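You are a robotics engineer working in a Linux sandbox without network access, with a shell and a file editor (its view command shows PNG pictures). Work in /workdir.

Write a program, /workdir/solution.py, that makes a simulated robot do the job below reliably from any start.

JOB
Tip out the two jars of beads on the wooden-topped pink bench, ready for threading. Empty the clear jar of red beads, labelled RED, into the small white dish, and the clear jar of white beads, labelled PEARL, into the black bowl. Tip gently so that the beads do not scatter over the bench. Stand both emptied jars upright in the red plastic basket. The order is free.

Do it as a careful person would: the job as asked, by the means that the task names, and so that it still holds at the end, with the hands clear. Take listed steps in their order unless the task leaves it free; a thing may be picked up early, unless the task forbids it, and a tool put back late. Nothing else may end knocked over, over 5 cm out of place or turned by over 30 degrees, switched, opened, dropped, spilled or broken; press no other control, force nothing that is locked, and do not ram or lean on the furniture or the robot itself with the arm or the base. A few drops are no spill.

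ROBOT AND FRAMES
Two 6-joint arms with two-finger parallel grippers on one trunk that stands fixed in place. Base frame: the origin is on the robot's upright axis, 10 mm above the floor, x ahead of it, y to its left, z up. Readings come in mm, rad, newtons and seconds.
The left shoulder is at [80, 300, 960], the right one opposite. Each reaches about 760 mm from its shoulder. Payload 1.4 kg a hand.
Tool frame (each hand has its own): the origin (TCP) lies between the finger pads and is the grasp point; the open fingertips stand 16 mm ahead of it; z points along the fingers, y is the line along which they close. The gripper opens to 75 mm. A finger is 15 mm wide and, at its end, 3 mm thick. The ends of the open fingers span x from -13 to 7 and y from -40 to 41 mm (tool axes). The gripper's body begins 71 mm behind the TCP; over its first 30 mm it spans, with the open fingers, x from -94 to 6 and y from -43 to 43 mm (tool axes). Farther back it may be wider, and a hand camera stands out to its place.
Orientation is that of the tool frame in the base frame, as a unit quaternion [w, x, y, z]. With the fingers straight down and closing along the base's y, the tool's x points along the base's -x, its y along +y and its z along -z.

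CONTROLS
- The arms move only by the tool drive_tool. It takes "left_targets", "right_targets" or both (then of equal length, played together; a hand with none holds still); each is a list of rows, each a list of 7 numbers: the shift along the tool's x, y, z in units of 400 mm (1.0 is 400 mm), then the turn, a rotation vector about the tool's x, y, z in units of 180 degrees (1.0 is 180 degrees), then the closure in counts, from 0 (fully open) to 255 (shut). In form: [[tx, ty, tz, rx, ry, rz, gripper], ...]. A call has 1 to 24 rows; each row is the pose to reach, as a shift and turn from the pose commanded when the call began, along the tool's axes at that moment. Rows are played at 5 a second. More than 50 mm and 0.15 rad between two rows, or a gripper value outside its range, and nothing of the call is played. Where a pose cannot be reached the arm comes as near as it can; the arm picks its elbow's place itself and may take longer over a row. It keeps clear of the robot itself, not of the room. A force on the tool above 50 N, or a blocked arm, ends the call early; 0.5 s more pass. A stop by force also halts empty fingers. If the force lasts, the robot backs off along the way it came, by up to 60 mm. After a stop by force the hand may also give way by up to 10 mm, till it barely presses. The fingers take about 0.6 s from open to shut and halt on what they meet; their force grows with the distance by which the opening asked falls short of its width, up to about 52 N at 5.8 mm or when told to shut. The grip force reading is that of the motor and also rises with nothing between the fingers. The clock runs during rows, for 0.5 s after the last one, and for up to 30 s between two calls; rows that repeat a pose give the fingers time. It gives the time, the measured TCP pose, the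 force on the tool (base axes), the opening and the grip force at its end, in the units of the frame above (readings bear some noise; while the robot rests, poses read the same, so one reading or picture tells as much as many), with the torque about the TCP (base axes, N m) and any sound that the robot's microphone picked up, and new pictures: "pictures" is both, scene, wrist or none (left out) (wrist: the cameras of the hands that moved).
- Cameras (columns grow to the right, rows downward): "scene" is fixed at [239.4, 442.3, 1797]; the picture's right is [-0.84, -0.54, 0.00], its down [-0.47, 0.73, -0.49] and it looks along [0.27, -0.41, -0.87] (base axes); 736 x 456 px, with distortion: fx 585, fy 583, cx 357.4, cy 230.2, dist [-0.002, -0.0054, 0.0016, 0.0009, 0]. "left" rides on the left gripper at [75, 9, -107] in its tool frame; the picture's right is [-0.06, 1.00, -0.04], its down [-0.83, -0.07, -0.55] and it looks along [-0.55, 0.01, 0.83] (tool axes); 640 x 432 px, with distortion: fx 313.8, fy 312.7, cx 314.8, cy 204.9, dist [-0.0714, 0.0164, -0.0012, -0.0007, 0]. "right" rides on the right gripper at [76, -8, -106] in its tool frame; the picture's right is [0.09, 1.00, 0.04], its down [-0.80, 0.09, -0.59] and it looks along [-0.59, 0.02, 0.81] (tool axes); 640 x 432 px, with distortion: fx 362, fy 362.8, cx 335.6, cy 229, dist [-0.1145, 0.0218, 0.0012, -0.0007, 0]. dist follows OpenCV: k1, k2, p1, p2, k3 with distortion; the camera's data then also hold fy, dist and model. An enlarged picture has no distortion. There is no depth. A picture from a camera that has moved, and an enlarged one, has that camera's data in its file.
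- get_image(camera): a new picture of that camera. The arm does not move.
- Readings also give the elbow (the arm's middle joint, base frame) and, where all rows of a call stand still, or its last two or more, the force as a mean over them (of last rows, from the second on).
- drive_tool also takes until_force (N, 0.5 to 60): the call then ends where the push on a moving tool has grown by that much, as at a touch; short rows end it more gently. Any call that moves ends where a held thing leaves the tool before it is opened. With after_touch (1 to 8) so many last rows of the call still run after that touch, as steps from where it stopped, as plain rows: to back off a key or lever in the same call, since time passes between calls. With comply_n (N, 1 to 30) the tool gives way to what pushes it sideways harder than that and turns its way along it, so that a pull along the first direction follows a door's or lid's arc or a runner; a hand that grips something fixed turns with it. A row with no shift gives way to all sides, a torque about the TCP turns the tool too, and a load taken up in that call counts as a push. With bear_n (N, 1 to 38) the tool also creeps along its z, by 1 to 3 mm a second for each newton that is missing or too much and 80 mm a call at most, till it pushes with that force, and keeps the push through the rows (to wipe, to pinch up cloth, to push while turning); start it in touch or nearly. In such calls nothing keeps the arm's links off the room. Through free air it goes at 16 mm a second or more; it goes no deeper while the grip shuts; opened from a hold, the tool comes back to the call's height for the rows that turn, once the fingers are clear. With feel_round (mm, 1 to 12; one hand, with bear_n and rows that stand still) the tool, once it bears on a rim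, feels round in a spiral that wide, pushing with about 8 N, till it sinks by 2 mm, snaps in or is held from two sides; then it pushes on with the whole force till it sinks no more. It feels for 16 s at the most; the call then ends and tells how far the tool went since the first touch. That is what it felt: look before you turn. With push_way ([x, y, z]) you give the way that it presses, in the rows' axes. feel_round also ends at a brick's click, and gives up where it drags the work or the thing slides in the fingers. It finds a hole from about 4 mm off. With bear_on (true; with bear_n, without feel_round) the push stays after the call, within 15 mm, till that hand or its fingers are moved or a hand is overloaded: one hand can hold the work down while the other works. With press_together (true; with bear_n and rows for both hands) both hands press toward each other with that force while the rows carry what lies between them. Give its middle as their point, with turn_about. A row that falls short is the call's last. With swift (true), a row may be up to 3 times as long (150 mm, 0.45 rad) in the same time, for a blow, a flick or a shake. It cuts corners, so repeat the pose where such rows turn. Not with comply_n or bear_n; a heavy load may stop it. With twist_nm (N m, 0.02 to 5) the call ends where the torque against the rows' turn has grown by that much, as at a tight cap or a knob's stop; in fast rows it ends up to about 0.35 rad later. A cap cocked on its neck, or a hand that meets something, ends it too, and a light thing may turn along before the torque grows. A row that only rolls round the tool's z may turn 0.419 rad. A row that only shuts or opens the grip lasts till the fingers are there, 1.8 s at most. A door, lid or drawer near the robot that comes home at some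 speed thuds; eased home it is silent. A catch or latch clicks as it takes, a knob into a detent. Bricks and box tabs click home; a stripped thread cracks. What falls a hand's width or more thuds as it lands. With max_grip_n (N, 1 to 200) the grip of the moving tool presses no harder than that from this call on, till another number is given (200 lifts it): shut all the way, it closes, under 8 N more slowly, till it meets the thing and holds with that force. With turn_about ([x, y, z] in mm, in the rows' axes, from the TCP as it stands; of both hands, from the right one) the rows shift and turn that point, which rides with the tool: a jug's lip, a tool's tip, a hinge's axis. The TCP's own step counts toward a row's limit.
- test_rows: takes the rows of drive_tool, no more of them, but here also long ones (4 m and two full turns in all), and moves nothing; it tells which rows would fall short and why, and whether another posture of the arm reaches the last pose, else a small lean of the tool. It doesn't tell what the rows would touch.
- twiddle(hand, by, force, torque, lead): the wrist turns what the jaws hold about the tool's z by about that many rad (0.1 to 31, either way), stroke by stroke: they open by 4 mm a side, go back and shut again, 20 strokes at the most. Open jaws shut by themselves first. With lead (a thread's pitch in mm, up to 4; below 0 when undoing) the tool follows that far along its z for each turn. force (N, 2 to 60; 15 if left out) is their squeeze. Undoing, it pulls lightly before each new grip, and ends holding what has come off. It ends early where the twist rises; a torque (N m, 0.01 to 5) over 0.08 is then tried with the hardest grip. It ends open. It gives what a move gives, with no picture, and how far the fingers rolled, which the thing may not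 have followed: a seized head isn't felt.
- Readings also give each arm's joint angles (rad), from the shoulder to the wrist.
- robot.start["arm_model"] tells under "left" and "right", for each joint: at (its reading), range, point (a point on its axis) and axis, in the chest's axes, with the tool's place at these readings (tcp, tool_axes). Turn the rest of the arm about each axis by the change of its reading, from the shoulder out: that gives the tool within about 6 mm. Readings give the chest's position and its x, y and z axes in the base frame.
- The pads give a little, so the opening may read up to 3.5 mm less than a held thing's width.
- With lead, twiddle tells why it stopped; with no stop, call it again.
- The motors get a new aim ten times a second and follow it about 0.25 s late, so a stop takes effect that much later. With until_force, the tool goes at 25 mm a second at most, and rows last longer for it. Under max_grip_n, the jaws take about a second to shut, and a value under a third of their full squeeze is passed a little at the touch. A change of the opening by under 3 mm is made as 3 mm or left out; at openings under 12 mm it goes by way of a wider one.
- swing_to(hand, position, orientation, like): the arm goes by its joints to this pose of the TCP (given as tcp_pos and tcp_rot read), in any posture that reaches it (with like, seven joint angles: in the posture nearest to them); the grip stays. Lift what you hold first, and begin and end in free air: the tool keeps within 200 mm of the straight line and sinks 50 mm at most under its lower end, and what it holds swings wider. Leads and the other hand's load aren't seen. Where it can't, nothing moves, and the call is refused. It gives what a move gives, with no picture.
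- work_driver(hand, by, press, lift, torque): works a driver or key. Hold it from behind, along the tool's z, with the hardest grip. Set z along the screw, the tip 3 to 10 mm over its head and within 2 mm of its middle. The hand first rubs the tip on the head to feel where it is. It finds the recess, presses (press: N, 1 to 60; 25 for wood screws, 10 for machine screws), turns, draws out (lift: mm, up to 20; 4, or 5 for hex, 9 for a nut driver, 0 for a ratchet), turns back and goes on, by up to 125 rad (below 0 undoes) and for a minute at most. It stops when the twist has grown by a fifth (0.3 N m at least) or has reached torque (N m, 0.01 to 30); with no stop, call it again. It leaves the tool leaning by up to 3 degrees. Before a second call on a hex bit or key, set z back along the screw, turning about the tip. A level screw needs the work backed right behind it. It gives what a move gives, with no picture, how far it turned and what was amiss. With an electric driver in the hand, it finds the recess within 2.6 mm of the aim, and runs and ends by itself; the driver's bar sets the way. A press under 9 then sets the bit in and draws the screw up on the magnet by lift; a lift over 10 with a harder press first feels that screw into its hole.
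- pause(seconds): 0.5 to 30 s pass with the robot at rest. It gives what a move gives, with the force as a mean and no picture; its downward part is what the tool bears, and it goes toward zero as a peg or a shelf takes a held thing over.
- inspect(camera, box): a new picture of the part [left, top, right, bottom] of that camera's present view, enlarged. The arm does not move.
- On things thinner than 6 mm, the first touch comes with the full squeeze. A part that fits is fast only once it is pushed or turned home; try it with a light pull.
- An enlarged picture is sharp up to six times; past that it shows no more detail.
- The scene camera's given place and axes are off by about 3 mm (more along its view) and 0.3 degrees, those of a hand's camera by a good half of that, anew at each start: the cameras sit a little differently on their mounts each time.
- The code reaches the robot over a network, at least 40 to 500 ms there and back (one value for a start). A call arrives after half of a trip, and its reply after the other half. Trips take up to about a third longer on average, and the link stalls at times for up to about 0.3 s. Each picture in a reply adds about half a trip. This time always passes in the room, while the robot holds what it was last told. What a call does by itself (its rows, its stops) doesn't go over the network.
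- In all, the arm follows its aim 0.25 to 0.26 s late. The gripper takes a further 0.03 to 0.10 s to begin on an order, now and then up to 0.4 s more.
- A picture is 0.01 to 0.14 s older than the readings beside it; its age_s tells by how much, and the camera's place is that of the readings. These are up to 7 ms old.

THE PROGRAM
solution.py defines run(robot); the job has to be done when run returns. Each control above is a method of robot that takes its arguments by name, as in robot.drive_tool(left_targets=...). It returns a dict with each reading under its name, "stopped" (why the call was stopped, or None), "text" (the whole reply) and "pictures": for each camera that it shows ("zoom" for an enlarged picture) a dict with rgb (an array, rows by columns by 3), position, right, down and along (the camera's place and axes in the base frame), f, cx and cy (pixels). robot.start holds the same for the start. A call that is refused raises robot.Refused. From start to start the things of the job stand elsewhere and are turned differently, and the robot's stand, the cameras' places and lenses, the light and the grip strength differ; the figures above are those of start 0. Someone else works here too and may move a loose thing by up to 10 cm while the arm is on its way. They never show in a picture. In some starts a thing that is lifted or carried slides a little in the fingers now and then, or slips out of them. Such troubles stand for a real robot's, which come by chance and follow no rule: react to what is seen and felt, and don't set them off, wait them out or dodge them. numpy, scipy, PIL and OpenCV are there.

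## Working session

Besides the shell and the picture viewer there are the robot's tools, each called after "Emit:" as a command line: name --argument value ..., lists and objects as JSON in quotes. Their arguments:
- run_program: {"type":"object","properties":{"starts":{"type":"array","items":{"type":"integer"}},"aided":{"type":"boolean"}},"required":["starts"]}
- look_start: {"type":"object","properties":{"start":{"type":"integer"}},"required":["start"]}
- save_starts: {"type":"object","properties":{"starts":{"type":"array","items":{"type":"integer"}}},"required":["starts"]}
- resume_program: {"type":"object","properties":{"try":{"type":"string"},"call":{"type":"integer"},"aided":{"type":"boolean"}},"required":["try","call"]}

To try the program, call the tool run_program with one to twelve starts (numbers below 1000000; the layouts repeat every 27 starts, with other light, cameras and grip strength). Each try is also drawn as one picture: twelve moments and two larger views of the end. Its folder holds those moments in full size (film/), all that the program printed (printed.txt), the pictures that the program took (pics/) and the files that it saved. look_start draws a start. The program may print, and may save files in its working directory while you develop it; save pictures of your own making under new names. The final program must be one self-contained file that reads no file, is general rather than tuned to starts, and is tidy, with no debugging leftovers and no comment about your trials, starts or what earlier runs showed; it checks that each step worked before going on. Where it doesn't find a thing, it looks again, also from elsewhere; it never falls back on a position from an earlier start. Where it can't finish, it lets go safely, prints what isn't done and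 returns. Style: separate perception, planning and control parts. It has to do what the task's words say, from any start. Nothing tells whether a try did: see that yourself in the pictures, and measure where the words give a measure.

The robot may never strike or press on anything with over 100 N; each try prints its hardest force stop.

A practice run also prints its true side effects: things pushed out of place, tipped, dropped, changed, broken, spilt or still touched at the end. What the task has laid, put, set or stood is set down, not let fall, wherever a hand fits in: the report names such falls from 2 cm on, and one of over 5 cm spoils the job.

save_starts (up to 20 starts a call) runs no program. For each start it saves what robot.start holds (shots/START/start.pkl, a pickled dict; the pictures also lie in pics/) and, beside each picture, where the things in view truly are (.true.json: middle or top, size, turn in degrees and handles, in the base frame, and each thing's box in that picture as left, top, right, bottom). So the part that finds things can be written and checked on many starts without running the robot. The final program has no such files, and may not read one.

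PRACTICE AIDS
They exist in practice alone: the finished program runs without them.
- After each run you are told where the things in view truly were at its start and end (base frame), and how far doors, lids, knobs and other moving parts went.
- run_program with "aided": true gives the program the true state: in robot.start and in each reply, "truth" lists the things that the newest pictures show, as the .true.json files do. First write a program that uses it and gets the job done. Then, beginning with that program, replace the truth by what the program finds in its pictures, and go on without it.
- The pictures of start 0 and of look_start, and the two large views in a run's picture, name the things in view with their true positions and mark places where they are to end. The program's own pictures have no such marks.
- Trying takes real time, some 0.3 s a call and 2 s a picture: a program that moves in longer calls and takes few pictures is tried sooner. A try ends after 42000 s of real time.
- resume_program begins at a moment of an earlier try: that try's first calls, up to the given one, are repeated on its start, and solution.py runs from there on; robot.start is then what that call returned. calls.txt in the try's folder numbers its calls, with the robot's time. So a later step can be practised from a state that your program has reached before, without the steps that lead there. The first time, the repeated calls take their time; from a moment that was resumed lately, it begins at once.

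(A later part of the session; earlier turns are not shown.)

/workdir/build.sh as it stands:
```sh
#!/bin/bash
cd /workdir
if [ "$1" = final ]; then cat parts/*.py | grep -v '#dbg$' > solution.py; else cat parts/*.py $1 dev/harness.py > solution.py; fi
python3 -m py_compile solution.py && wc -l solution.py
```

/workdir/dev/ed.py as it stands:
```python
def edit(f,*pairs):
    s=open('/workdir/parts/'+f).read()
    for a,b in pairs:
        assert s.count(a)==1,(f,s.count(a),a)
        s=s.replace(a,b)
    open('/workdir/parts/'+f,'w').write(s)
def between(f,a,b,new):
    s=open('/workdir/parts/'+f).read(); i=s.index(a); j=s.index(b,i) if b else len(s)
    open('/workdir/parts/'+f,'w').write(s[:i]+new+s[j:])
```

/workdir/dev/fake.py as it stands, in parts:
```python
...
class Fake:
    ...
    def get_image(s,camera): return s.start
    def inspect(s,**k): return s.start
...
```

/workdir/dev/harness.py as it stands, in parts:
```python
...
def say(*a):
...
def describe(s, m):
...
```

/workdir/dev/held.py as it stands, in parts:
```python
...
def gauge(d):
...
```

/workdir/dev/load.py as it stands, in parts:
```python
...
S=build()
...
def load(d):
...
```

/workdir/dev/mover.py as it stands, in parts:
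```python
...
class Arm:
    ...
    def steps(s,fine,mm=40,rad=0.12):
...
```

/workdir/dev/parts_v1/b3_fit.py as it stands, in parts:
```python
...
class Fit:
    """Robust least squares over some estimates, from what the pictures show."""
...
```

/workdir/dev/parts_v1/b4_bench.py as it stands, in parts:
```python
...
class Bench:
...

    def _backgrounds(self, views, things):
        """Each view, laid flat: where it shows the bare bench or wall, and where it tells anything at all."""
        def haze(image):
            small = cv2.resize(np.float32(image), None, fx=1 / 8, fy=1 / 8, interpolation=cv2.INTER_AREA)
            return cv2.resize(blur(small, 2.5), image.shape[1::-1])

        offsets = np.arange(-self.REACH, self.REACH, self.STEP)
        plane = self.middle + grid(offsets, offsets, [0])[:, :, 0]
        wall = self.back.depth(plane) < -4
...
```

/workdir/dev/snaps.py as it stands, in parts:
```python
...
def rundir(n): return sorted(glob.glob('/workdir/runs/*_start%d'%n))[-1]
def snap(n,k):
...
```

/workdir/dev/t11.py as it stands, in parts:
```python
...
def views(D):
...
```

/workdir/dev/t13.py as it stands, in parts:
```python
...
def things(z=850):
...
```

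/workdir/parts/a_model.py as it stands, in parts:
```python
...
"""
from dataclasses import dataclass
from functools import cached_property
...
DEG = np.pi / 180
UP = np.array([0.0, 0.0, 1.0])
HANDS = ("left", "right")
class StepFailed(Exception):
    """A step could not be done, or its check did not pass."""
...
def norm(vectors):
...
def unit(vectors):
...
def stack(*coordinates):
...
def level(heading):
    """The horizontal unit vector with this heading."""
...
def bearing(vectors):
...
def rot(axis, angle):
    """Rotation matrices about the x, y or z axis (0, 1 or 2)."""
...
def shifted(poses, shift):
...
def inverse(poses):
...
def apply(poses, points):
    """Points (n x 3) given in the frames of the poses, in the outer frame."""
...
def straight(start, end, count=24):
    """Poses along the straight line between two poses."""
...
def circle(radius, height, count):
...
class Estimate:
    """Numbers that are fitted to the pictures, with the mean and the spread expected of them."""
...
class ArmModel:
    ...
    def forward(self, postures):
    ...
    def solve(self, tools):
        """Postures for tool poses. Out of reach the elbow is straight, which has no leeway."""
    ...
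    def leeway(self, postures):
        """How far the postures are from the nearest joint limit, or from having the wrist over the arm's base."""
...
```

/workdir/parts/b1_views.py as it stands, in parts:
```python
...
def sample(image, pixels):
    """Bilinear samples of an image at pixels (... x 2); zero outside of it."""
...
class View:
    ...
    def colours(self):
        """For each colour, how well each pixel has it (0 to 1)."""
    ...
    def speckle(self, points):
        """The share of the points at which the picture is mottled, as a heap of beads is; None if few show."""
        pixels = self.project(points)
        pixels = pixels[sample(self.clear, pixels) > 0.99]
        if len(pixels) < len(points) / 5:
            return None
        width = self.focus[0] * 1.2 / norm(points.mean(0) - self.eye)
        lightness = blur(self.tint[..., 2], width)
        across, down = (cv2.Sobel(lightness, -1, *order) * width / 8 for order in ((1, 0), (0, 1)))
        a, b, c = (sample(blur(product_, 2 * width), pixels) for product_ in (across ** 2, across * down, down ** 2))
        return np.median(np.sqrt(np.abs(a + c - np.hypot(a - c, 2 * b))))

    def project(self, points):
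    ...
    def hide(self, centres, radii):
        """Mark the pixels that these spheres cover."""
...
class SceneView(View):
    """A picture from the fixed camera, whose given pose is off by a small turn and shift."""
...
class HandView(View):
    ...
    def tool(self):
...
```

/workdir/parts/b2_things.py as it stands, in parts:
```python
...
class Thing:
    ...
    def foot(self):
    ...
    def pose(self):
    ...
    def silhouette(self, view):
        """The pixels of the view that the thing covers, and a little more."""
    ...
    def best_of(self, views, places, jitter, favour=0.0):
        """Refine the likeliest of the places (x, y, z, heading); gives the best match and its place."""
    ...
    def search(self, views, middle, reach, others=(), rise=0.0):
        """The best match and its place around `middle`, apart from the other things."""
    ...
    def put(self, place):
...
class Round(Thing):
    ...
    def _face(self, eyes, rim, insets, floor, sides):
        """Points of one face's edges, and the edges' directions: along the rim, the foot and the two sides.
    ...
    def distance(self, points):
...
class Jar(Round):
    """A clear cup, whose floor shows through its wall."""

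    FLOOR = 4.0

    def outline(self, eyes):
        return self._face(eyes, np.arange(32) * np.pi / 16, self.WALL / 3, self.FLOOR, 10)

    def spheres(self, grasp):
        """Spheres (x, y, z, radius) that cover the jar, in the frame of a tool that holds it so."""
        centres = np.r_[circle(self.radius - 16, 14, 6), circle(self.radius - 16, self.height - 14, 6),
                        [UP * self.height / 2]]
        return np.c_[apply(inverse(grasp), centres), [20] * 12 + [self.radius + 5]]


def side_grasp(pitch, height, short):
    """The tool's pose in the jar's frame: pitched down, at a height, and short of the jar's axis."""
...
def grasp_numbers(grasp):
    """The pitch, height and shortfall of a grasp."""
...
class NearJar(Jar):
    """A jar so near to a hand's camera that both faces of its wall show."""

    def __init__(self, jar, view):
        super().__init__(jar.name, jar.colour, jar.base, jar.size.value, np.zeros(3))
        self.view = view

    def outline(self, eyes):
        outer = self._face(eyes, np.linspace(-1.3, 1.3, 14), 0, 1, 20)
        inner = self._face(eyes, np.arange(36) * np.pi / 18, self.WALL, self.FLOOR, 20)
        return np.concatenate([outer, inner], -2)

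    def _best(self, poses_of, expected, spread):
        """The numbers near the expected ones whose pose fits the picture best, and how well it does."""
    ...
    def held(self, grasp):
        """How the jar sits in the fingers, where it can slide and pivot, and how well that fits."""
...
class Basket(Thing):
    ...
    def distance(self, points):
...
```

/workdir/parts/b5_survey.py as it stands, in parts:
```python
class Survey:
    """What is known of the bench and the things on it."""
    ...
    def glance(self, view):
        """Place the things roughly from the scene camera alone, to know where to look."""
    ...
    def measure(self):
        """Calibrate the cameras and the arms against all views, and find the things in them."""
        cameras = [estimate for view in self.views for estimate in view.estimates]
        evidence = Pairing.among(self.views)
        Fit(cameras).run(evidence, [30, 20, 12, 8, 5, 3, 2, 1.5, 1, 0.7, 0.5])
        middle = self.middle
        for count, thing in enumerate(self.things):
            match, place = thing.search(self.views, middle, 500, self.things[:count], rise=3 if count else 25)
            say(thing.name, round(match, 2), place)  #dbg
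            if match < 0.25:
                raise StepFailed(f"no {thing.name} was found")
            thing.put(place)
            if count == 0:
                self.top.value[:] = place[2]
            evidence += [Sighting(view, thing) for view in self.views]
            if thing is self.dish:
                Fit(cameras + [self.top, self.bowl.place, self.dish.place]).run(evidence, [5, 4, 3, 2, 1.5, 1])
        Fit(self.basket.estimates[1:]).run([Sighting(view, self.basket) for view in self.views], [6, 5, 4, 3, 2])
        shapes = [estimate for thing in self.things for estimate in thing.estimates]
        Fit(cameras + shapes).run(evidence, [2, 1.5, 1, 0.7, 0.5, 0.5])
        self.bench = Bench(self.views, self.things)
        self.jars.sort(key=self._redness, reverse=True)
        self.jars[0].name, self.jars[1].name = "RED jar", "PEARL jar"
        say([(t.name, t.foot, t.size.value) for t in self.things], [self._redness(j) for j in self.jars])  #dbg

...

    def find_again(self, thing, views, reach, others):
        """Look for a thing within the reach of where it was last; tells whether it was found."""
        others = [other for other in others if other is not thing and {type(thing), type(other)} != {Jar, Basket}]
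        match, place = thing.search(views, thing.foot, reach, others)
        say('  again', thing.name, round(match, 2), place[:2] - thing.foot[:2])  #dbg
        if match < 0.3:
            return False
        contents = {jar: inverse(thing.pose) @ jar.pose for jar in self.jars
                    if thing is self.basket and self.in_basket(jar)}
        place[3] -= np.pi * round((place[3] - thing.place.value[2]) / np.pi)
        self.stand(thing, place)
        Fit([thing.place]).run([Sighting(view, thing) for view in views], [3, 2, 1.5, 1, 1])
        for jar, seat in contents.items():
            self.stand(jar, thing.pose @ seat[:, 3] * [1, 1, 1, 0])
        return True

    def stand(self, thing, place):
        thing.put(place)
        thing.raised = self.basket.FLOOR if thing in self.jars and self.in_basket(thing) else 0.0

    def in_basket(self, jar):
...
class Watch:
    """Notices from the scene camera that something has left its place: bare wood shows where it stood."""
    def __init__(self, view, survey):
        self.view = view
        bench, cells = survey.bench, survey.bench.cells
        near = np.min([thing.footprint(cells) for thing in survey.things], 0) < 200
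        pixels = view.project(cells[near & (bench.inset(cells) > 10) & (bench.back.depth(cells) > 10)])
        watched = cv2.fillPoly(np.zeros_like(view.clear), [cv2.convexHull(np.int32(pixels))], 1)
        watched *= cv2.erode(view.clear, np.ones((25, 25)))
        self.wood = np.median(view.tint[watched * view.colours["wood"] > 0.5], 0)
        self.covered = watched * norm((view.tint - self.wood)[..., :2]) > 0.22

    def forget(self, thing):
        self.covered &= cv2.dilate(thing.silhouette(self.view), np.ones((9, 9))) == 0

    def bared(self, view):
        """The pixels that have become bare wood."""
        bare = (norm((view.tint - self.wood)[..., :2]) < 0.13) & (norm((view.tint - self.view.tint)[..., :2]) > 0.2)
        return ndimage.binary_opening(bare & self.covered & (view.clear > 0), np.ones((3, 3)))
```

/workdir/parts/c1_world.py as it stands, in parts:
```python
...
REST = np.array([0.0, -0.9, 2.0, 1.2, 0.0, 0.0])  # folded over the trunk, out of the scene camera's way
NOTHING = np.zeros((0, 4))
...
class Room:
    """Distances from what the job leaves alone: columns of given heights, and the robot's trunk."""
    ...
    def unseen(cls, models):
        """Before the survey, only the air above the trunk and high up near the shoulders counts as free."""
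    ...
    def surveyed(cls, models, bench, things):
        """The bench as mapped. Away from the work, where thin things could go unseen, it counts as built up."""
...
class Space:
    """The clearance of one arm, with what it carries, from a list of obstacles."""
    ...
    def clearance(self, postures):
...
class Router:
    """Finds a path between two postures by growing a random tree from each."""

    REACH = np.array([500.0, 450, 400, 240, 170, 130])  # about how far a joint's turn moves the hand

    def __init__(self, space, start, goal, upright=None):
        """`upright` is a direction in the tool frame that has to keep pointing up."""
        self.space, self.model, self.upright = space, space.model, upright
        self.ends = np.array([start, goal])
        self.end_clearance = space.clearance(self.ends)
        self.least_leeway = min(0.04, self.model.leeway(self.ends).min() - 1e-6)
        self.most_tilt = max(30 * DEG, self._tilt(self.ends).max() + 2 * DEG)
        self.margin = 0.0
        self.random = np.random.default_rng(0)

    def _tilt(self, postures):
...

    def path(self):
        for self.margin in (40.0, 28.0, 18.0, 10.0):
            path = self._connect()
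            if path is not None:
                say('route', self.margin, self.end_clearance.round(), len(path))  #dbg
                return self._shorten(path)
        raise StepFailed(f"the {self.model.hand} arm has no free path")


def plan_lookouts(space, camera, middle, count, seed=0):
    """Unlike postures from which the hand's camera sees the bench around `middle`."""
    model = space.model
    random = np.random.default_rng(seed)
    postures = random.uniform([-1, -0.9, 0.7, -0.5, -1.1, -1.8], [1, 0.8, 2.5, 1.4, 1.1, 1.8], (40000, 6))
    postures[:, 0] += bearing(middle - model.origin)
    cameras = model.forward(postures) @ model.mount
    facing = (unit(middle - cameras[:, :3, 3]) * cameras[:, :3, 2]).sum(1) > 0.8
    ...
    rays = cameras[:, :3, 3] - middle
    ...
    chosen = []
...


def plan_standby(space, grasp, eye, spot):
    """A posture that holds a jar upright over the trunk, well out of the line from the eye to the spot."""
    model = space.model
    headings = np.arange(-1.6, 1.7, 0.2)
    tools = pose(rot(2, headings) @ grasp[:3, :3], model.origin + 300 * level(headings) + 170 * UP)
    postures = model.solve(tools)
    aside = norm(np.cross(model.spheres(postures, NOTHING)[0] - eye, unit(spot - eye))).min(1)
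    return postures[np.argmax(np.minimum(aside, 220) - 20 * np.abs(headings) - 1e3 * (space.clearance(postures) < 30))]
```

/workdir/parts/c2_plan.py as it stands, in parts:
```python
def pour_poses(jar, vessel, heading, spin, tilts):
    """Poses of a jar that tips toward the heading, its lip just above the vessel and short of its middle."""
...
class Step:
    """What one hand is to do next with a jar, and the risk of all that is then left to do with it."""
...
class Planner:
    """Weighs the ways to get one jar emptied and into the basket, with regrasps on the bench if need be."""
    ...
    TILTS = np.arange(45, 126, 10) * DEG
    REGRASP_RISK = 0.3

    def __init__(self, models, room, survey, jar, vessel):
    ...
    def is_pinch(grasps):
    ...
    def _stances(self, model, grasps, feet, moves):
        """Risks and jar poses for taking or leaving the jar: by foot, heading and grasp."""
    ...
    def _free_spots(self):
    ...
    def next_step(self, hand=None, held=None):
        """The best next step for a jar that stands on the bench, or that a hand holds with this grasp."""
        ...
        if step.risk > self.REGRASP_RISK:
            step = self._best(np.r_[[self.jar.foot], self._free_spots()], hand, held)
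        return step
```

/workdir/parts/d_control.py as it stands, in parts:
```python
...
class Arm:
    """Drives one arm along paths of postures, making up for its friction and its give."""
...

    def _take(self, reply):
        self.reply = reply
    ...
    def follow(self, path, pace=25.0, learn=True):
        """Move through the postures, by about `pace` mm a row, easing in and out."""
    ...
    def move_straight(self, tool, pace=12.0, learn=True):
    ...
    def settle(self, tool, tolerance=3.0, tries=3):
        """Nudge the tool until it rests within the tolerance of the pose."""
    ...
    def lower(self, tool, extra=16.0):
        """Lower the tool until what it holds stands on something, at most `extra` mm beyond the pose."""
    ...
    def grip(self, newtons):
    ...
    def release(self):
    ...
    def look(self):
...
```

View /workdir/dev/v.png

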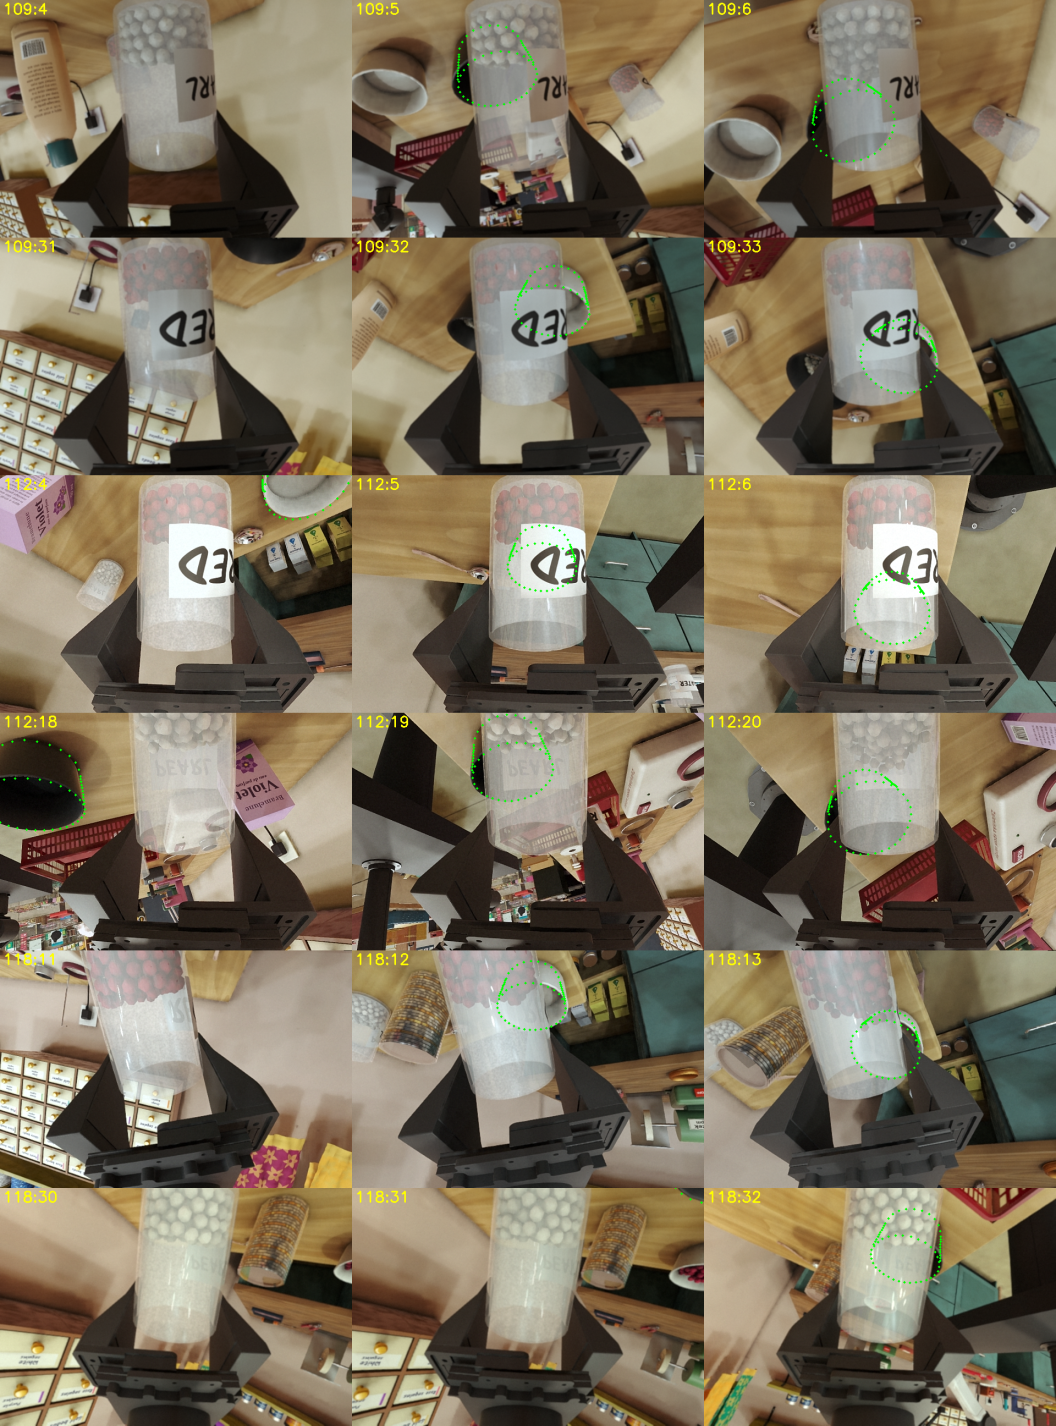

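```bash
cd /workdir/dev && cat > t34.py <<'E'
from snaps import *
S.say=lambda *a:0
R=[]; rng=np.random.default_rng(0)
for n in (0,111,112,116,118,119,121):
    d=rundir(n); out=[]; o0=snap(n,0)
    for k in range(len(glob.glob(d+'/snap*'))):
        s=pickle.load(open(d+'/snap%02d.pkl'%k,'rb')); w=s['where']
        if w[-1]!='look_around' or not('pour' in w or ('pick' in w and 'travel' in w)): continue
        o=snap(n,k); g=gauge(d)
        for t in o.survey.things:
            if isinstance(t,S.Jar): t.size.value[:]=36,3.6,100
        for t,t0 in zip(o.survey.things[:2],o0.survey.things): t.place.value[:]=t0.place.value
        if o.held:
            t=o.survey.dish if 'RED' in o.held.name else o.survey.bowl
            sp=o.held.spheres(o.grasp); c=S.apply(o.views[1].tool,sp[:,:3])
            for v in o.views: v.hide(c,sp[:,3]+(6 if v is o.views[0] else 0))
        else: t=min(o.survey.things[3:],key=lambda j:S.norm(j.foot-(o.views[1].tool@[0,0,100,1])[:3]))
        others=[x for x in o.survey.things if x is not t and x is not o.held]
        def f(foot):
            a=t.search(o.views,foot,12)[0]; b,p=t.search(o.views,foot,120,others); return a,b,S.norm(p[:2]-foot[:2])
        a,b,dd=f(t.foot); fk=[f(t.foot+rng.uniform(40,100)*S.level(rng.uniform(0,6.28))) for _ in range(3)]
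        out.append('%d%s%s %.2f/%.2f/%.0f [%s]'%(k,t.name[0],'t' if 'travel' in w else '',a,b,dd,''.join('Y' if y>max(x+.12,.2) and z>15 else '-' for x,y,z in fk)))
    print(n,' | '.join(out),flush=True)
E
time python3 t34.py
```

```text
0 0Rt 0.51/0.51/3 [YYY] | 4wt 0.39/0.36/1 [YYY] | 5w 0.02/0.10/134 [--Y] | 6w 0.03/0.29/118 [Y-Y] | 13Pt 0.53/0.53/3 [YYY] | 17bt 0.52/0.53/4 [YYY] | 18b -0.00/0.07/54 [---] | 19b 0.25/0.46/31 [YYY]
111 0Pt 0.12/0.30/106 [--Y] | 1Rt 0.52/0.49/131 [YYY] | 5wt 0.87/0.87/3 [YYY] | 6w 0.05/0.09/60 [---] | 7w 0.05/0.08/59 [---] | 8w 0.04/0.11/134 [---] | 17Pt 0.25/0.25/9 [YYY] | 21bt 0.93/0.93/0 [YYY] | 22b 0.41/0.49/8 [YYY] | 23b 0.02/0.15/99 [-Y-]
112 0Rt 0.56/0.56/4 [YYY] | 4wt 0.78/0.78/2 [YYY] | 5w 0.61/0.61/2 [YYY] | 6w 0.40/0.40/5 [YYY] | 14Pt 0.54/0.54/3 [YYY] | 18bt 0.80/0.80/3 [YYY] | 19b -0.00/0.01/27 [---] | 20b -0.00/0.09/106 [---]
116 0Rt 0.52/0.52/4 [YYY] | 4wt 0.62/0.62/3 [YYY] | 5w 0.52/0.52/3 [YYY] | 6w 0.68/0.68/3 [YYY] | 13Pt 0.52/0.52/1 [YYY] | 17bt 0.71/0.71/5 [YYY] | 18b 0.77/0.76/3 [YYY] | 19b 0.71/0.71/2 [YYY]
118 0Pt 0.75/0.75/3 [YYY] | 2Rt 0.54/0.54/2 [YYY] | 11wt 0.61/0.61/2 [YYY] | 12w 0.59/0.59/3 [YYY] | 13w 0.78/0.78/3 [YYY] | 20Pt 0.62/0.62/9 [YYY] | 30bt 0.87/0.87/3 [YYY] | 31bt 0.87/0.86/3 [YYY] | 32b 0.83/0.83/2 [YYY] | 33b 0.86/0.86/3 [YYY]
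119 0Pt 0.58/0.58/1 [YYY] | 4bt 0.90/0.90/1 [YYY] | 5b 0.89/0.89/2 [YYY] | 6b 0.86/0.86/2 [YYY] | 13Rt 0.30/0.30/6 [YYY] | 19Rt 0.54/0.54/7 [YYY] | 23wt 0.62/0.62/0 [YYY] | 24w 0.66/0.68/3 [YYY] | 25w 0.71/0.71/1 [YYY]
121 0Pt 0.57/0.56/5 [YYY] | 4bt 0.83/0.84/2 [YYY] | 5b 0.83/0.84/3 [YYY] | 6b 0.62/0.62/8 [YYY] | 13Rt 0.49/0.49/3 [YYY] | 21Rt 0.31/0.49/20 [YYY] | 22Rt 0.49/0.49/4 [YYY] | 26wt 0.38/0.38/3 [YYY] | 27w 0.30/0.32/7 [YYY] | 28w 0.25/0.27/22 [YYY]
real	0m22.041s
user	0m21.947s
sys	0m0.284s
```

```bash
cd /workdir && cat > parts/e_job.py <<'E'


# ----------------------------------------------------------------------- job

class Job:
    """Surveys the bench, then takes each jar through its steps."""

    MOST_STEPS = 26

    def __init__(self, robot):
        self.robot = robot
        self.arms = {hand: Arm(robot, hand) for hand in HANDS}
        self.models = [arm.model for arm in self.arms.values()]
        self.scene_error = Estimate(np.zeros(6), [0.3 * DEG] * 3 + [3, 3, 5])
        self.survey = Survey()
        self.watch = None
        self.room = self.high_air = Room.unseen(self.models)
        self.random = np.random.default_rng(0)
        self.workers = []               # the models of the arms near enough to the work
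        self.arm = None                 # the arm that is out of its rest
        self.held = self.grasp = None   # the jar in its hand, and the tool's pose in that jar's frame
        self.emptied = set()            # jars that have been tipped out
        self.tipped = set()             # jars that have been tipped, if perhaps in vain
        self.missing = set()            # things that have to be found again
        self.trusted = set()            # things that seemed moved once, and were not
        self.disturbed = False          # whether the bench has changed since it was last looked over

    @property
    def standing(self):
        return [thing for thing in self.survey.things if thing is not self.held]

    @property
    def carried(self):
        return self.held.spheres(self.grasp) if self.held else NOTHING

    @property
    def unfinished(self):
        return [jar for jar in self.survey.jars
                if jar is self.held or jar in self.missing or jar not in self.emptied or not self.survey.in_basket(jar)]

    # Looking

    def _unmasked(self, view, arms):
        for arm in arms:
            centres, radii = arm.model.spheres(arm.posture, self.carried if arm is self.arm else NOTHING)
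            view.hide(centres, radii + 6)
        return view

    def scene_view(self):
        picture = self.robot.get_image(camera="scene")["pictures"]["scene"]
        picture['state'] = [a.posture for a in self.arms.values()], self.scene_error.value.copy()  #dbg
        return self._unmasked(SceneView(picture, self.scene_error), self.arms.values())

    def hand_view(self):
        return self._unmasked(self.arm.look(), [arm for arm in self.arms.values() if arm is not self.arm])

    def lookout_views(self, model, middle, count):
        """Views of the bench around `middle` from fresh postures of one arm."""
        self.use(model.hand)
        views = []
        space = Space(model, [self.high_air, self.room])
        for posture in plan_lookouts(space, self.hand_view(), middle, count, self.random):
            with suppress(StepFailed):
                self.go_to(posture)
                views.append(self.hand_view())
        return views

    def survey_bench(self):
        for arm in self.arms.values():
            self.rise(arm)
        self.survey.glance(self.scene_view())
        self.workers = [model for model in self.models if norm((self.survey.middle - model.origin)[:2]) < 800]
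        for tries_left in (2, 1, 0):
            for model in self.workers:
                self.survey.views += self.lookout_views(model, self.survey.middle, 13 - 3 * len(self.workers))
            try:
                self.survey.measure()
                break
            except StepFailed:
                if not tries_left:
                    raise
        self.watch = Watch(self.survey.views[0], self.survey)
        self.room = Room.surveyed(self.models, self.survey.bench, self.survey.things)

    def miss(self, things, reason):
        self.missing.update(things)
        self.disturbed = True
        raise StepFailed(reason)

    def look_at_hold(self):
        """See how the jar sits in the fingers; gives the hand's view past the jar, and whether it has slid."""
        view = self.hand_view()
        grasp, match = NearJar(self.held, view).held(self.grasp)
        say('  seat', (grasp_numbers(grasp) - grasp_numbers(self.grasp)) / [DEG, 1, 1], round(match, 2), self.arm.opening)  #dbg
        slide = np.abs(grasp_numbers(grasp) - grasp_numbers(self.grasp))
        if match > NearJar.FAIR_MATCH:
            self.grasp = grasp
        view.hide(apply(view.tool, self.carried[:, :3]), self.carried[:, 3])
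        return view, self.grasp is grasp and np.any(slide > [6 * DEG, 8, 8])

    def look_around(self, aim=None):
        """Check that the jar sits as it sat, and the things stand where they stood, above all the one aimed at."""
        view, slid = self.look_at_hold() if self.held else (self.hand_view(), False)
        scene = self.scene_view()
        snap(self, [scene, view])  #dbg
        bared = self.watch.bared(scene)
        if bared.sum() > 60:
            self.miss([thing for thing in self.standing if thing.silhouette(scene)[bared].sum() > 15],
                      "something on the bench has been moved")
        if aim and aim not in self.trusted and self.survey.has_left(aim, [scene, view], self.standing):
            self.miss([aim], f"the {aim.name} has been moved")
        if slid:
            raise StepFailed(f"the {self.held.name} has slid in the fingers")
        return view

    def look_again(self):
        """Get out of the scene camera's way and find what is missing, with a free hand also from elsewhere."""
        spot = np.mean([thing.foot for thing in self.missing or self.standing], 0)
        views = []
        if self.held:
            self.go_to(plan_standby(self.space, self.grasp, self.watch.view.eye, spot, self.random), 25)
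        else:
            views += self.lookout_views(min(self.workers, key=lambda model: norm(spot - model.origin)), spot, 4)
            self.go_to(REST)
        scene = self.scene_view()
        snap(self, [scene])  #dbg
        bared = self.watch.bared(scene)
        self.missing.update(thing for thing in self.standing if thing.silhouette(scene)[bared].sum() > 15)
        for thing in [thing for thing in self.standing if thing in self.missing]:
            before = thing.foot
            if self.survey.find_again(thing, views + [scene], 150, set(self.standing) - self.missing):
                self.missing.remove(thing)
                self.trusted |= {thing} if norm(thing.foot - before) < 6 else set()
        self.survey.bench.add_clutter(scene, *self.watch.covered_anew(scene, self.standing))
        self.watch = Watch(scene, self.survey)
        self.room = Room.surveyed(self.models, self.survey.bench, self.survey.things)
        self.disturbed = False

    # Moving

    @property
    def space(self):
        return Space(self.arm.model, [self.room] + (self.standing if self.watch else []), self.carried)

    def rise(self, arm):
        """Lift a hand straight up from where it starts, and fold the arm."""
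        start = arm.tool
        outward = rot(2, bearing(start[:3, 3] - arm.model.origin))
        half = pose(outward @ rot(1, 172 * DEG), np.r_[start[:2, 3], 990])
        high = pose(outward @ rot(1, 140 * DEG), np.r_[start[:2, 3], 1110])
        path = arm.model.solve(np.r_[straight(start, half), straight(half, high)])
        arm.follow(np.r_[path, Router(Space(arm.model, [self.room]), path[-1], REST, self.random).path()], 33)

    def use(self, hand):
        """Make this hand, or none, the one at work; the other one goes to its rest."""
        if self.arm and self.arm.hand != hand:
            self.go_to(REST)
        self.arm = self.arms.get(hand)

    def route(self, goal, margin=Router.MARGIN):
        upright = self.grasp[2, :3] if self.held else None
        return Router(self.space, self.arm.posture, goal, self.random, upright).path(margin)

    def go_to(self, posture, pace=33):
        self.arm.follow(self.route(posture), pace)

    def travel(self, tool, aim):
        """Bring the tool to a pose, with a look around before the last stretch."""
        path = self.route(self.arm.model.solve(tool))
        path = np.concatenate([np.linspace(a, b, 20) for a, b in zip(path, path[1:])])
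        far = np.flatnonzero(norm(self.arm.model.forward(path)[:, :3, 3] - tool[:3, 3]) > 110)
        if len(far):
            self.arm.follow(path[:far[-1] + 1])
            self.look_around(aim)
            path = path[far[-1]:]
        self.arm.follow(path, 15)
        self.arm.settle(tool)

    def let_go(self, jar):
        """Open the hand and draw it back from the jar."""
        arm = self.arm
        if self.held:
            self.survey.stand(jar, (arm.tool @ inverse(self.grasp))[:3, 3])
        self.held, arm.load = None, 0.0
        arm.release()
        if jar.distance(arm.tool[:3, 3]) < 15:
            away = (Planner.BASKET_MOVES if self.survey.in_basket(jar) else Planner.BENCH_MOVES)[0]
            arm.move_straight(shifted(arm.tool, rot(2, bearing(arm.tool[:3, 2])) @ away), 6)

    # Steps

    def aim_at(self, jar, view, foot, spread):
        """The jar's pose as the hand's camera sees it near this foot, headed away from the wrist."""
        seen, match = NearJar(jar, view).standing(foot, spread)
        say('  servo', seen - foot, round(match, 2))  #dbg
        if match > NearJar.FAIR_MATCH and norm(seen - foot) < 4 * spread:
            foot = seen
        elif foot is not jar.seen and jar not in self.trusted:
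            self.miss([jar], f"the {jar.name} is not where it stood")
        knuckle = (self.arm.tool @ [0, 0, -self.arm.model.tool[2], 1])[:3]
        return pose(rot(2, bearing(foot - knuckle)), foot)
E
echo
```

```text
(no output)
```

```bash
cd /workdir/dev && cat > /tmp/p.py <<'E'
import sys; sys.path.insert(0,'/workdir/dev')
from ed import *
between('e_job.py','    def aim_at(self',None,'''    def close_in(self, jar, grasp, away):
        """Guide the open fingers around the jar by the hand's camera; gives the jar's pose."""
        arm = self.arm
        foot, match = NearJar(jar, self.look_around()).standing(jar.foot, 6)
        say('  servo', foot - jar.foot, round(match, 2))  #dbg
        if match < NearJar.FAIR_MATCH or norm(foot - jar.foot) > 24:
            if jar not in self.trusted:
                self.miss([jar], f"the {jar.name} is not where it stood")
            foot = jar.foot
        for share in (0.9, 0.55) if norm((foot - jar.foot)[:2]) > 9 else (0.55,):
            arm.move_straight(reach_for(arm.model, arm.tool, foot, shifted(grasp, share * away)), 6)
            seen, match = NearJar(jar, self.hand_view()).standing(foot, 3)
            say('  servo', seen - foot, round(match, 2))  #dbg
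            if match > NearJar.FAIR_MATCH and norm(seen - foot) < 12:
                foot = seen
        self.survey.stand(jar, foot)
        tool = reach_for(arm.model, arm.tool, foot, grasp)
        arm.move_straight(tool, 6)
        arm.settle(tool)
        return pose(rot(2, bearing(arm.tool[:3, 2])), foot)

    def pick(self, jar, step):
        arm = self.arm
        away, lift = Planner.BENCH_MOVES
        self.travel(step.target @ shifted(step.grasp, away), jar)
        stand = self.close_in(jar, step.grasp, away)
        snap(self, [self.hand_view()])  #dbg
        arm.grip(25 if Planner.is_pinch(step.grasp) else 200)
        say('  at', (inverse(stand) @ arm.tool)[:3, 3], step.grasp[:3, 3], 'grip', arm.opening)  #dbg
        if not arm.holds_something:
            self.miss([jar], f"the fingers missed the {jar.name}")
        self.held, self.grasp = jar, side_grasp(*grasp_numbers(inverse(stand) @ arm.tool))
        arm.load = Jar.EMPTY_WEIGHT if jar in self.emptied else Jar.FULL_WEIGHT
        arm.move_straight(stand @ shifted(self.grasp, lift), 6)
        self.look_at_hold()
        snap(self, [0])  #dbg

    def pour(self, jar, step):
        arm, vessel = self.arm, self.survey.vessel_for(jar)
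        jars = pour_poses(jar, vessel, *step.target, Planner.TILTS)

        def path():
            return arm.model.solve(jars @ self.grasp)

        def tilt():
            return np.arccos(arm.tool[2, :3] @ self.grasp[2, :3])

        self.travel(jars[0] @ self.grasp, vessel)
        self.look_around(vessel)
        try:
            arm.follow(path()[:4], 12)
            self.look_around(vessel)
            if arm.model.leeway(path()[3:-1]).min() < 0:
                raise StepFailed(f"the {jar.name} cannot be tipped as it now sits in the fingers")
            arm.settle(jars[3] @ self.grasp)
            arm.follow(path()[3:], 5)
            arm.load = Jar.EMPTY_WEIGHT
            self.robot.pause(seconds=1)
            self.look_at_hold()
            snap(self, [0])  #dbg
            say('  tilt', tilt() / DEG)  #dbg
            if tilt() < 113 * DEG:
                raise StepFailed(f"the {jar.name} was not tipped far enough")
        finally:
            if arm.holds_something:
                arm.follow(path()[:1 + np.sum(Planner.TILTS[1:] < tilt())][::-1], 15)
        if jar not in self.tipped and self.survey.looks_empty(vessel, self.scene_view()):
            self.tipped.add(jar)
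            raise StepFailed(f"no beads show in the {vessel.name}")
        self.emptied.add(jar)

    def put_down(self, jar, step):
        arm = self.arm
        lift = (Planner.BASKET_MOVES if step.action == "stow" else Planner.BENCH_MOVES)[1]
        above = step.target @ shifted(self.grasp, lift)
        if step.action == "stow":
            self.travel(above, self.survey.basket)
            self.look_around(self.survey.basket)
        elif Planner.is_pinch(self.grasp):
            arm.follow(self.route(arm.model.solve(above), margin=10), 7)
            self.look_at_hold()
        else:
            self.travel(above, None)
            self.look_around()
        arm.lower(step.target @ self.grasp)
        snap(self, [self.hand_view()])  #dbg
        self.let_go(jar)
        foot, match = NearJar(jar, self.hand_view()).standing(jar.foot, 6)
        snap(self, [0])  #dbg
        say('  stands', foot - jar.foot, round(match, 2), 'aim', step.target[:3, 3] - foot)  #dbg
        if match < NearJar.FAIR_MATCH or norm(foot - jar.foot) > 24:
            self.miss([jar], f"the {jar.name} is not seen upright where it was put")
        self.survey.stand(jar, foot)

    def take_step(self):
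        steps = {}
        for jar in [self.held] if self.held else self.unfinished:
            vessel = None if jar in self.emptied else self.survey.vessel_for(jar)
            planner = Planner(self.workers, self.room, self.survey, jar, vessel)
            steps[jar] = planner.next_step(self.arm.hand, self.grasp) if self.held else planner.next_step()
        jar, step = min(steps.items(), key=lambda item: item[1].risk)
        say('STEP', len(REC.log), jar.name, describe(step, self.arms[step.hand].model))  #dbg
        if step.risk > Planner.MOST_RISK:
            self.miss([], f"there is no safe way to go on with the {jar.name}")
        self.use(step.hand)
        try:
            {"pick": self.pick, "pour": self.pour}.get(step.action, self.put_down)(jar, step)
        except StepFailed:
            if not self.held:
                self.let_go(jar)
            raise
        if self.held:
            self.watch.forget(jar)

    def check_hold(self):
        if self.held and not self.arm.holds_something:
            jar = self.held
            self.missing.add(jar)
            self.let_go(jar)
            raise StepFailed(f"the {jar.name} has slipped out of the fingers")

    def work(self):
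        """Take steps until both jars are emptied and seen to stand in the basket, with the hands at rest."""
        self.survey_bench()
        for _ in range(self.MOST_STEPS):
            try:
                self.check_hold()
                if self.disturbed or self.missing - set(self.survey.jars if self.held else ()):
                    self.look_again()
                elif self.unfinished:
                    self.take_step()
                else:
                    self.use(None)
                    return
            except StepFailed as failure:
                say('FAILED', failure)  #dbg
                print(f"Planning anew: {failure}.")
        raise StepFailed("too many steps have failed")

    def give_up(self):
        """Stand a held jar on the bench, and take the hands away."""
        with suppress(StepFailed):
            self.check_hold()
            if self.held:
                planner = Planner(self.workers, self.room, self.survey, self.held, None)
                self.put_down(self.held, planner.way_out(self.arm.model, self.grasp))
        with suppress(StepFailed):
            self.use(None)

    def report(self):
        """Print what is not done."""
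        scene = self.scene_view()
        snap(self, [scene])  #dbg
        for jar in self.survey.jars:
            vessel = self.survey.vessel_for(jar)
            if jar not in self.emptied or self.survey.looks_empty(vessel, scene):
                print(f"Not done: no beads have been tipped into the {vessel.name}.")
            if jar in self.unfinished:
                print(f"Not done: the {jar.name} does not stand empty in the basket.")


def run(robot):
    job = Job(robot)
    try:
        job.work()
    except StepFailed as failure:
        print(f"Giving up: {failure}.")
        job.give_up()
    job.report()
''')
edit('a_model.py',('from dataclasses import','from contextlib import suppress\nfrom dataclasses import'))
edit('b1_views.py',('"""The share of the points at which the picture is mottled, as a heap of beads is; None if few show."""','"""How mottled the picture is at the points, as over a heap of beads; None if they are hidden."""'),
 ('if len(pixels) < len(points) / 5:','if len(pixels) < 0.7 * len(points):'))
edit('b2_things.py',('''    FLOOR = 4.0

    def outline(self, eyes):
        return self._face(eyes, np.arange(32)''','''    FLOOR = 4.0
    EMPTY_WEIGHT, FULL_WEIGHT = 0.4, 2.3  # N

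    def outline(self, eyes):
        return self._face(eyes, np.arange(32)'''),
 ('''both faces of its wall show."""
''','''both faces of its wall show."""

    FAIR_MATCH = 0.17
'''))
edit('b5_survey.py',('''        self.stand(thing, place)
        Fit([thing.place])''','''        thing.put(place)
        if thing in self.jars:
            self.stand(thing, place)
        Fit([thing.place])'''),
('self.stand(jar, thing.pose @ seat[:, 3] * [1, 1, 1, 0])','self.stand(jar, thing.pose @ seat[:, 3])'),
('''    def stand(self, thing, place):
        thing.put(place)
        thing.raised = self.basket.FLOOR if thing in self.jars and self.in_basket(thing) else 0.0
''','''    def stand(self, jar, foot):
        jar.put(np.r_[foot[:2], 0, 0])
        jar.raised = self.basket.FLOOR * self.in_basket(jar)

    def vessel_for(self, jar):
        return self.dish if jar is self.jars[0] else self.bowl

    def looks_empty(self, vessel, view):
        speckle = view.speckle(vessel.foot + np.r_[circle(8, vessel.height - 10, 6), circle(18, vessel.height - 10, 10)])
        say('  speckle', vessel.name, speckle)  #dbg
        return speckle is not None and speckle < 0.02
'''),
('''    def find_again(self, thing, views, reach, others):
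        """Look for a thing within the reach of where it was last; tells whether it was found."""
        others = [other for other in others if other is not thing and {type(thing), type(other)} != {Jar, Basket}]
        match, place = thing.search(views, thing.foot, reach, others)
''','''    def _search_around(self, thing, views, reach, others):
        others = [other for other in others if other is not thing and {type(thing), type(other)} != {Jar, Basket}]
        return thing.search(views, thing.foot, reach, others)

    def has_left(self, thing, views, others):
        """Whether the views show the thing clearly better somewhere nearby than at its place."""
        here, _ = thing.best_of(views, np.array([[*thing.foot, thing.place.value[2]]]), [4, 4, 0, 0])
        there, place = self._search_around(thing, views, 120, others)
        say('  left?', thing.name, round(here, 2), round(there, 2), place[:2] - thing.foot[:2])  #dbg
        return there > max(here + 0.15, 0.3) and norm(place[:3] - thing.foot) > 15

    def find_again(self, thing, views, reach, others):
        """Look for a thing within the reach of where it was last; tells whether it was found."""
        match, place = self._search_around(thing, views, reach, others)
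'''),
('''        watched *= cv2.erode(view.clear, np.ones((25, 25)))
        self.wood = np.median(view.tint[watched * view.colours["wood"] > 0.5], 0)
        self.covered = watched * norm((view.tint - self.wood)[..., :2]) > 0.22

    def forget(self, thing):
        self.covered &= cv2.dilate(thing.silhouette(self.view), np.ones((9, 9))) == 0

    def bared(self, view):
        """The pixels that have become bare wood."""
        bare = (norm((view.tint - self.wood)[..., :2]) < 0.13) & (norm((view.tint - self.view.tint)[..., :2]) > 0.2)
        return ndimage.binary_opening(bare & self.covered & (view.clear > 0), np.ones((3, 3)))
''','''        self.watched = watched * cv2.erode(view.clear, np.ones((25, 25))) > 0
        self.wood = np.median(view.tint[self.watched & (view.colours["wood"] > 0.5)], 0)

    def forget(self, thing):
        self.watched &= cv2.dilate(thing.silhouette(self.view), np.ones((9, 9))) == 0

    def _wood_only_in(self, first, second):
        """The pixels that are bare wood in the first view and not in the second."""
        a, b = ((view.tint - self.wood)[..., :2] for view in (first, second))
        pixels = (norm(a) < 0.13) & (norm(b) > 0.22) & (norm(a - b) > 0.2)
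        return ndimage.binary_opening(pixels & self.watched & (first.clear * second.clear > 0), np.ones((3, 3)))

    def bared(self, view):
        return self._wood_only_in(view, self.view)

    def covered(self, view):
        return self._wood_only_in(self.view, view)
'''))
edit('e_job.py',('''        self.survey.bench.add_clutter(scene, *self.watch.covered_anew(scene, self.standing))
''','''        for thing in self.standing:
            self.watch.forget(thing)
        self.survey.bench.add_clutter(scene, self.watch.covered(scene))
'''))
edit('b4_bench.py',('''    def _backgrounds(self, views, things):''','''    def add_clutter(self, view, pixels):
        """Build the map up where these pixels of the view show something new, as high as the wood stays hidden."""
        new = sample(np.float32(pixels), view.project(self.cells)) > 0.99
        columns = self.cells[new][:, None] + np.arange(0, self.TALLEST, Room.STEP)[:, None] * UP
        hidden = sample(np.maximum(pixels, 1 - view.colours["wood"]), view.project(columns)) > 0.5
        say('  new clutter', new.sum())  #dbg
        self.clutter[new] = np.maximum(self.clutter[new], Room.STEP * hidden.cumprod(1).sum(1))

    def _backgrounds(self, views, things):'''))
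edit('c1_world.py',('def __init__(self, space, start, goal, upright=None):','def __init__(self, space, start, goal, random, upright=None):'),
('''        self.space, self.model, self.upright = space, space.model, upright''','''        self.space, self.model, self.random, self.upright = space, space.model, random, upright'''),
('''        self.margin = 0.0
        self.random = np.random.default_rng(0)
''','''        self.margin = self.MARGIN
'''),
('''# about how far a joint's turn moves the hand
''','''# about how far a joint's turn moves the hand
    MARGIN = 40.0
'''),
('''    def path(self):
        for self.margin in (40.0, 28.0, 18.0, 10.0):''','''    def path(self, margin=MARGIN):
        """A path that keeps this margin from all obstacles, or failing that a part of it."""
        for self.margin in margin * np.array([1, 0.7, 0.45, 0.25]):'''),
('def plan_lookouts(space, camera, middle, count, seed=0):','def plan_lookouts(space, camera, middle, count, random):'),
('''    random = np.random.default_rng(seed)
''',''),
('def plan_standby(space, grasp, eye, spot):','def plan_standby(space, grasp, eye, spot, random):'),
('''    headings = np.arange(-1.6, 1.7, 0.2)
    tools = pose(rot(2, headings) @ grasp[:3, :3], model.origin + 300 * level(headings) + 170 * UP)
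    postures = model.solve(tools)
    aside = norm(np.cross(model.spheres(postures, NOTHING)[0] - eye, unit(spot - eye))).min(1)
    return postures[np.argmax(np.minimum(aside, 220) - 20 * np.abs(headings) - 1e3 * (space.clearance(postures) < 30))]
''','''    headings, reaches, heights = random.uniform([-1.6, 260, 100], [1.6, 420, 300], (200, 3)).T
    places = model.origin + reaches[:, None] * level(headings) + heights[:, None] * UP
    postures = model.solve(pose(rot(2, headings) @ grasp[:3, :3], places))
    aside = norm(np.cross(model.spheres(postures, NOTHING)[0] - eye, unit(spot - eye))).min(1)
    cramped = (space.clearance(postures) < 30) | (model.leeway(postures) < 0.08)
    return postures[np.argmax(np.minimum(aside, 220) - 20 * np.abs(headings) - 1e3 * cramped)]


def reach_for(model, tool, foot, grasp):
    """The pose for a grasp on a jar at this foot, straight on from where the wrist is, as deep as the arm reaches."""
    knuckle = tool[:3, 3] - model.tool[2] * tool[:3, 2]
    tools = pose(rot(2, bearing(foot - knuckle)), foot) @ shifted(grasp, stack(-np.arange(12), 0, 0))
    return tools[np.argmax(np.minimum(model.leeway(model.solve(tools)), 0))]
'''))
edit('c2_plan.py',('''    REGRASP_RISK = 0.3
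''','''    REGRASP_RISK, MOST_RISK = 0.3, 30.0
'''),
('''            step = self._best(np.r_[[self.jar.foot], self._free_spots()], hand, held)
        return step
''','''            step = self._best(np.r_[[self.jar.foot], self._free_spots()], hand, held)
        return step

    def way_out(self, model, held):
        """The safest way to stand a held jar on the bench."""
        risks, jars = self._stances(model, held[None], np.r_[[self.jar.foot], self._free_spots()], self.BENCH_MOVES)
        return Step("set down", model.hand, risks.min(), held, jars.reshape(-1, 4, 4)[risks.argmin()])
'''))
edit('d_control.py',('''    def _take(self, reply):''','''    @property
    def holds_something(self):
        return self.closure > 0 and self.opening > 45

    def _take(self, reply):'''))
E
python3 /tmp/p.py && cd .. && sed -i 's/finally: pickle.dump(robot.log, open(.log.pkl., .wb.))/finally:\n            import resource; say("END MB", resource.getrusage(0).ru_maxrss \/\/ 1024, "cpu", round(time.process_time())); pickle.dump(robot.log, open("log.pkl", "wb"))/' dev/harness.py && sed -i 's/_unmasked/_without_arms/g' parts/e_job.py && ./build.sh
```

```text
1908 solution.py
```

```bash
cd /workdir/dev && cat > /tmp/p.py <<'E'
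import sys; sys.path.insert(0,'/workdir/dev')
from ed import *
edit('e_job.py',('''            raise
        if self.held:
            self.watch.forget(jar)
''','''            raise
'''),
('''        arm.load = Jar.EMPTY_WEIGHT if jar in''','''        self.watch.forget(jar)
        arm.load = Jar.EMPTY_WEIGHT if jar in'''),
('jar.distance(arm.tool[:3, 3]) < 15','jar.distance(arm.tool[:3, 3]) < 8'),
('''        self.survey_bench()
        for _ in range(self.MOST_STEPS):''','''        self.survey_bench()
        inspected = False
        for _ in range(self.MOST_STEPS):'''),
('''                    self.take_step()
                else:
                    self.use(None)
                    return
''','''                    inspected = False
                    self.take_step()
                else:
                    self.use(None)
                    if inspected:
                        return
                    self.inspect()
                    inspected = True
'''),
('''    def work(self):''','''    def inspect(self):
        """Miss the jars that the scene camera does not see standing where they were put."""
        views = [self.scene_view()]
        self.missing = {jar for jar in self.survey.jars if not self.survey.find_again(jar, views, 20, self.standing)}

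    def work(self):'''))
E
python3 /tmp/p.py && cd .. && ./build.sh
```

```text
1917 solution.py
```

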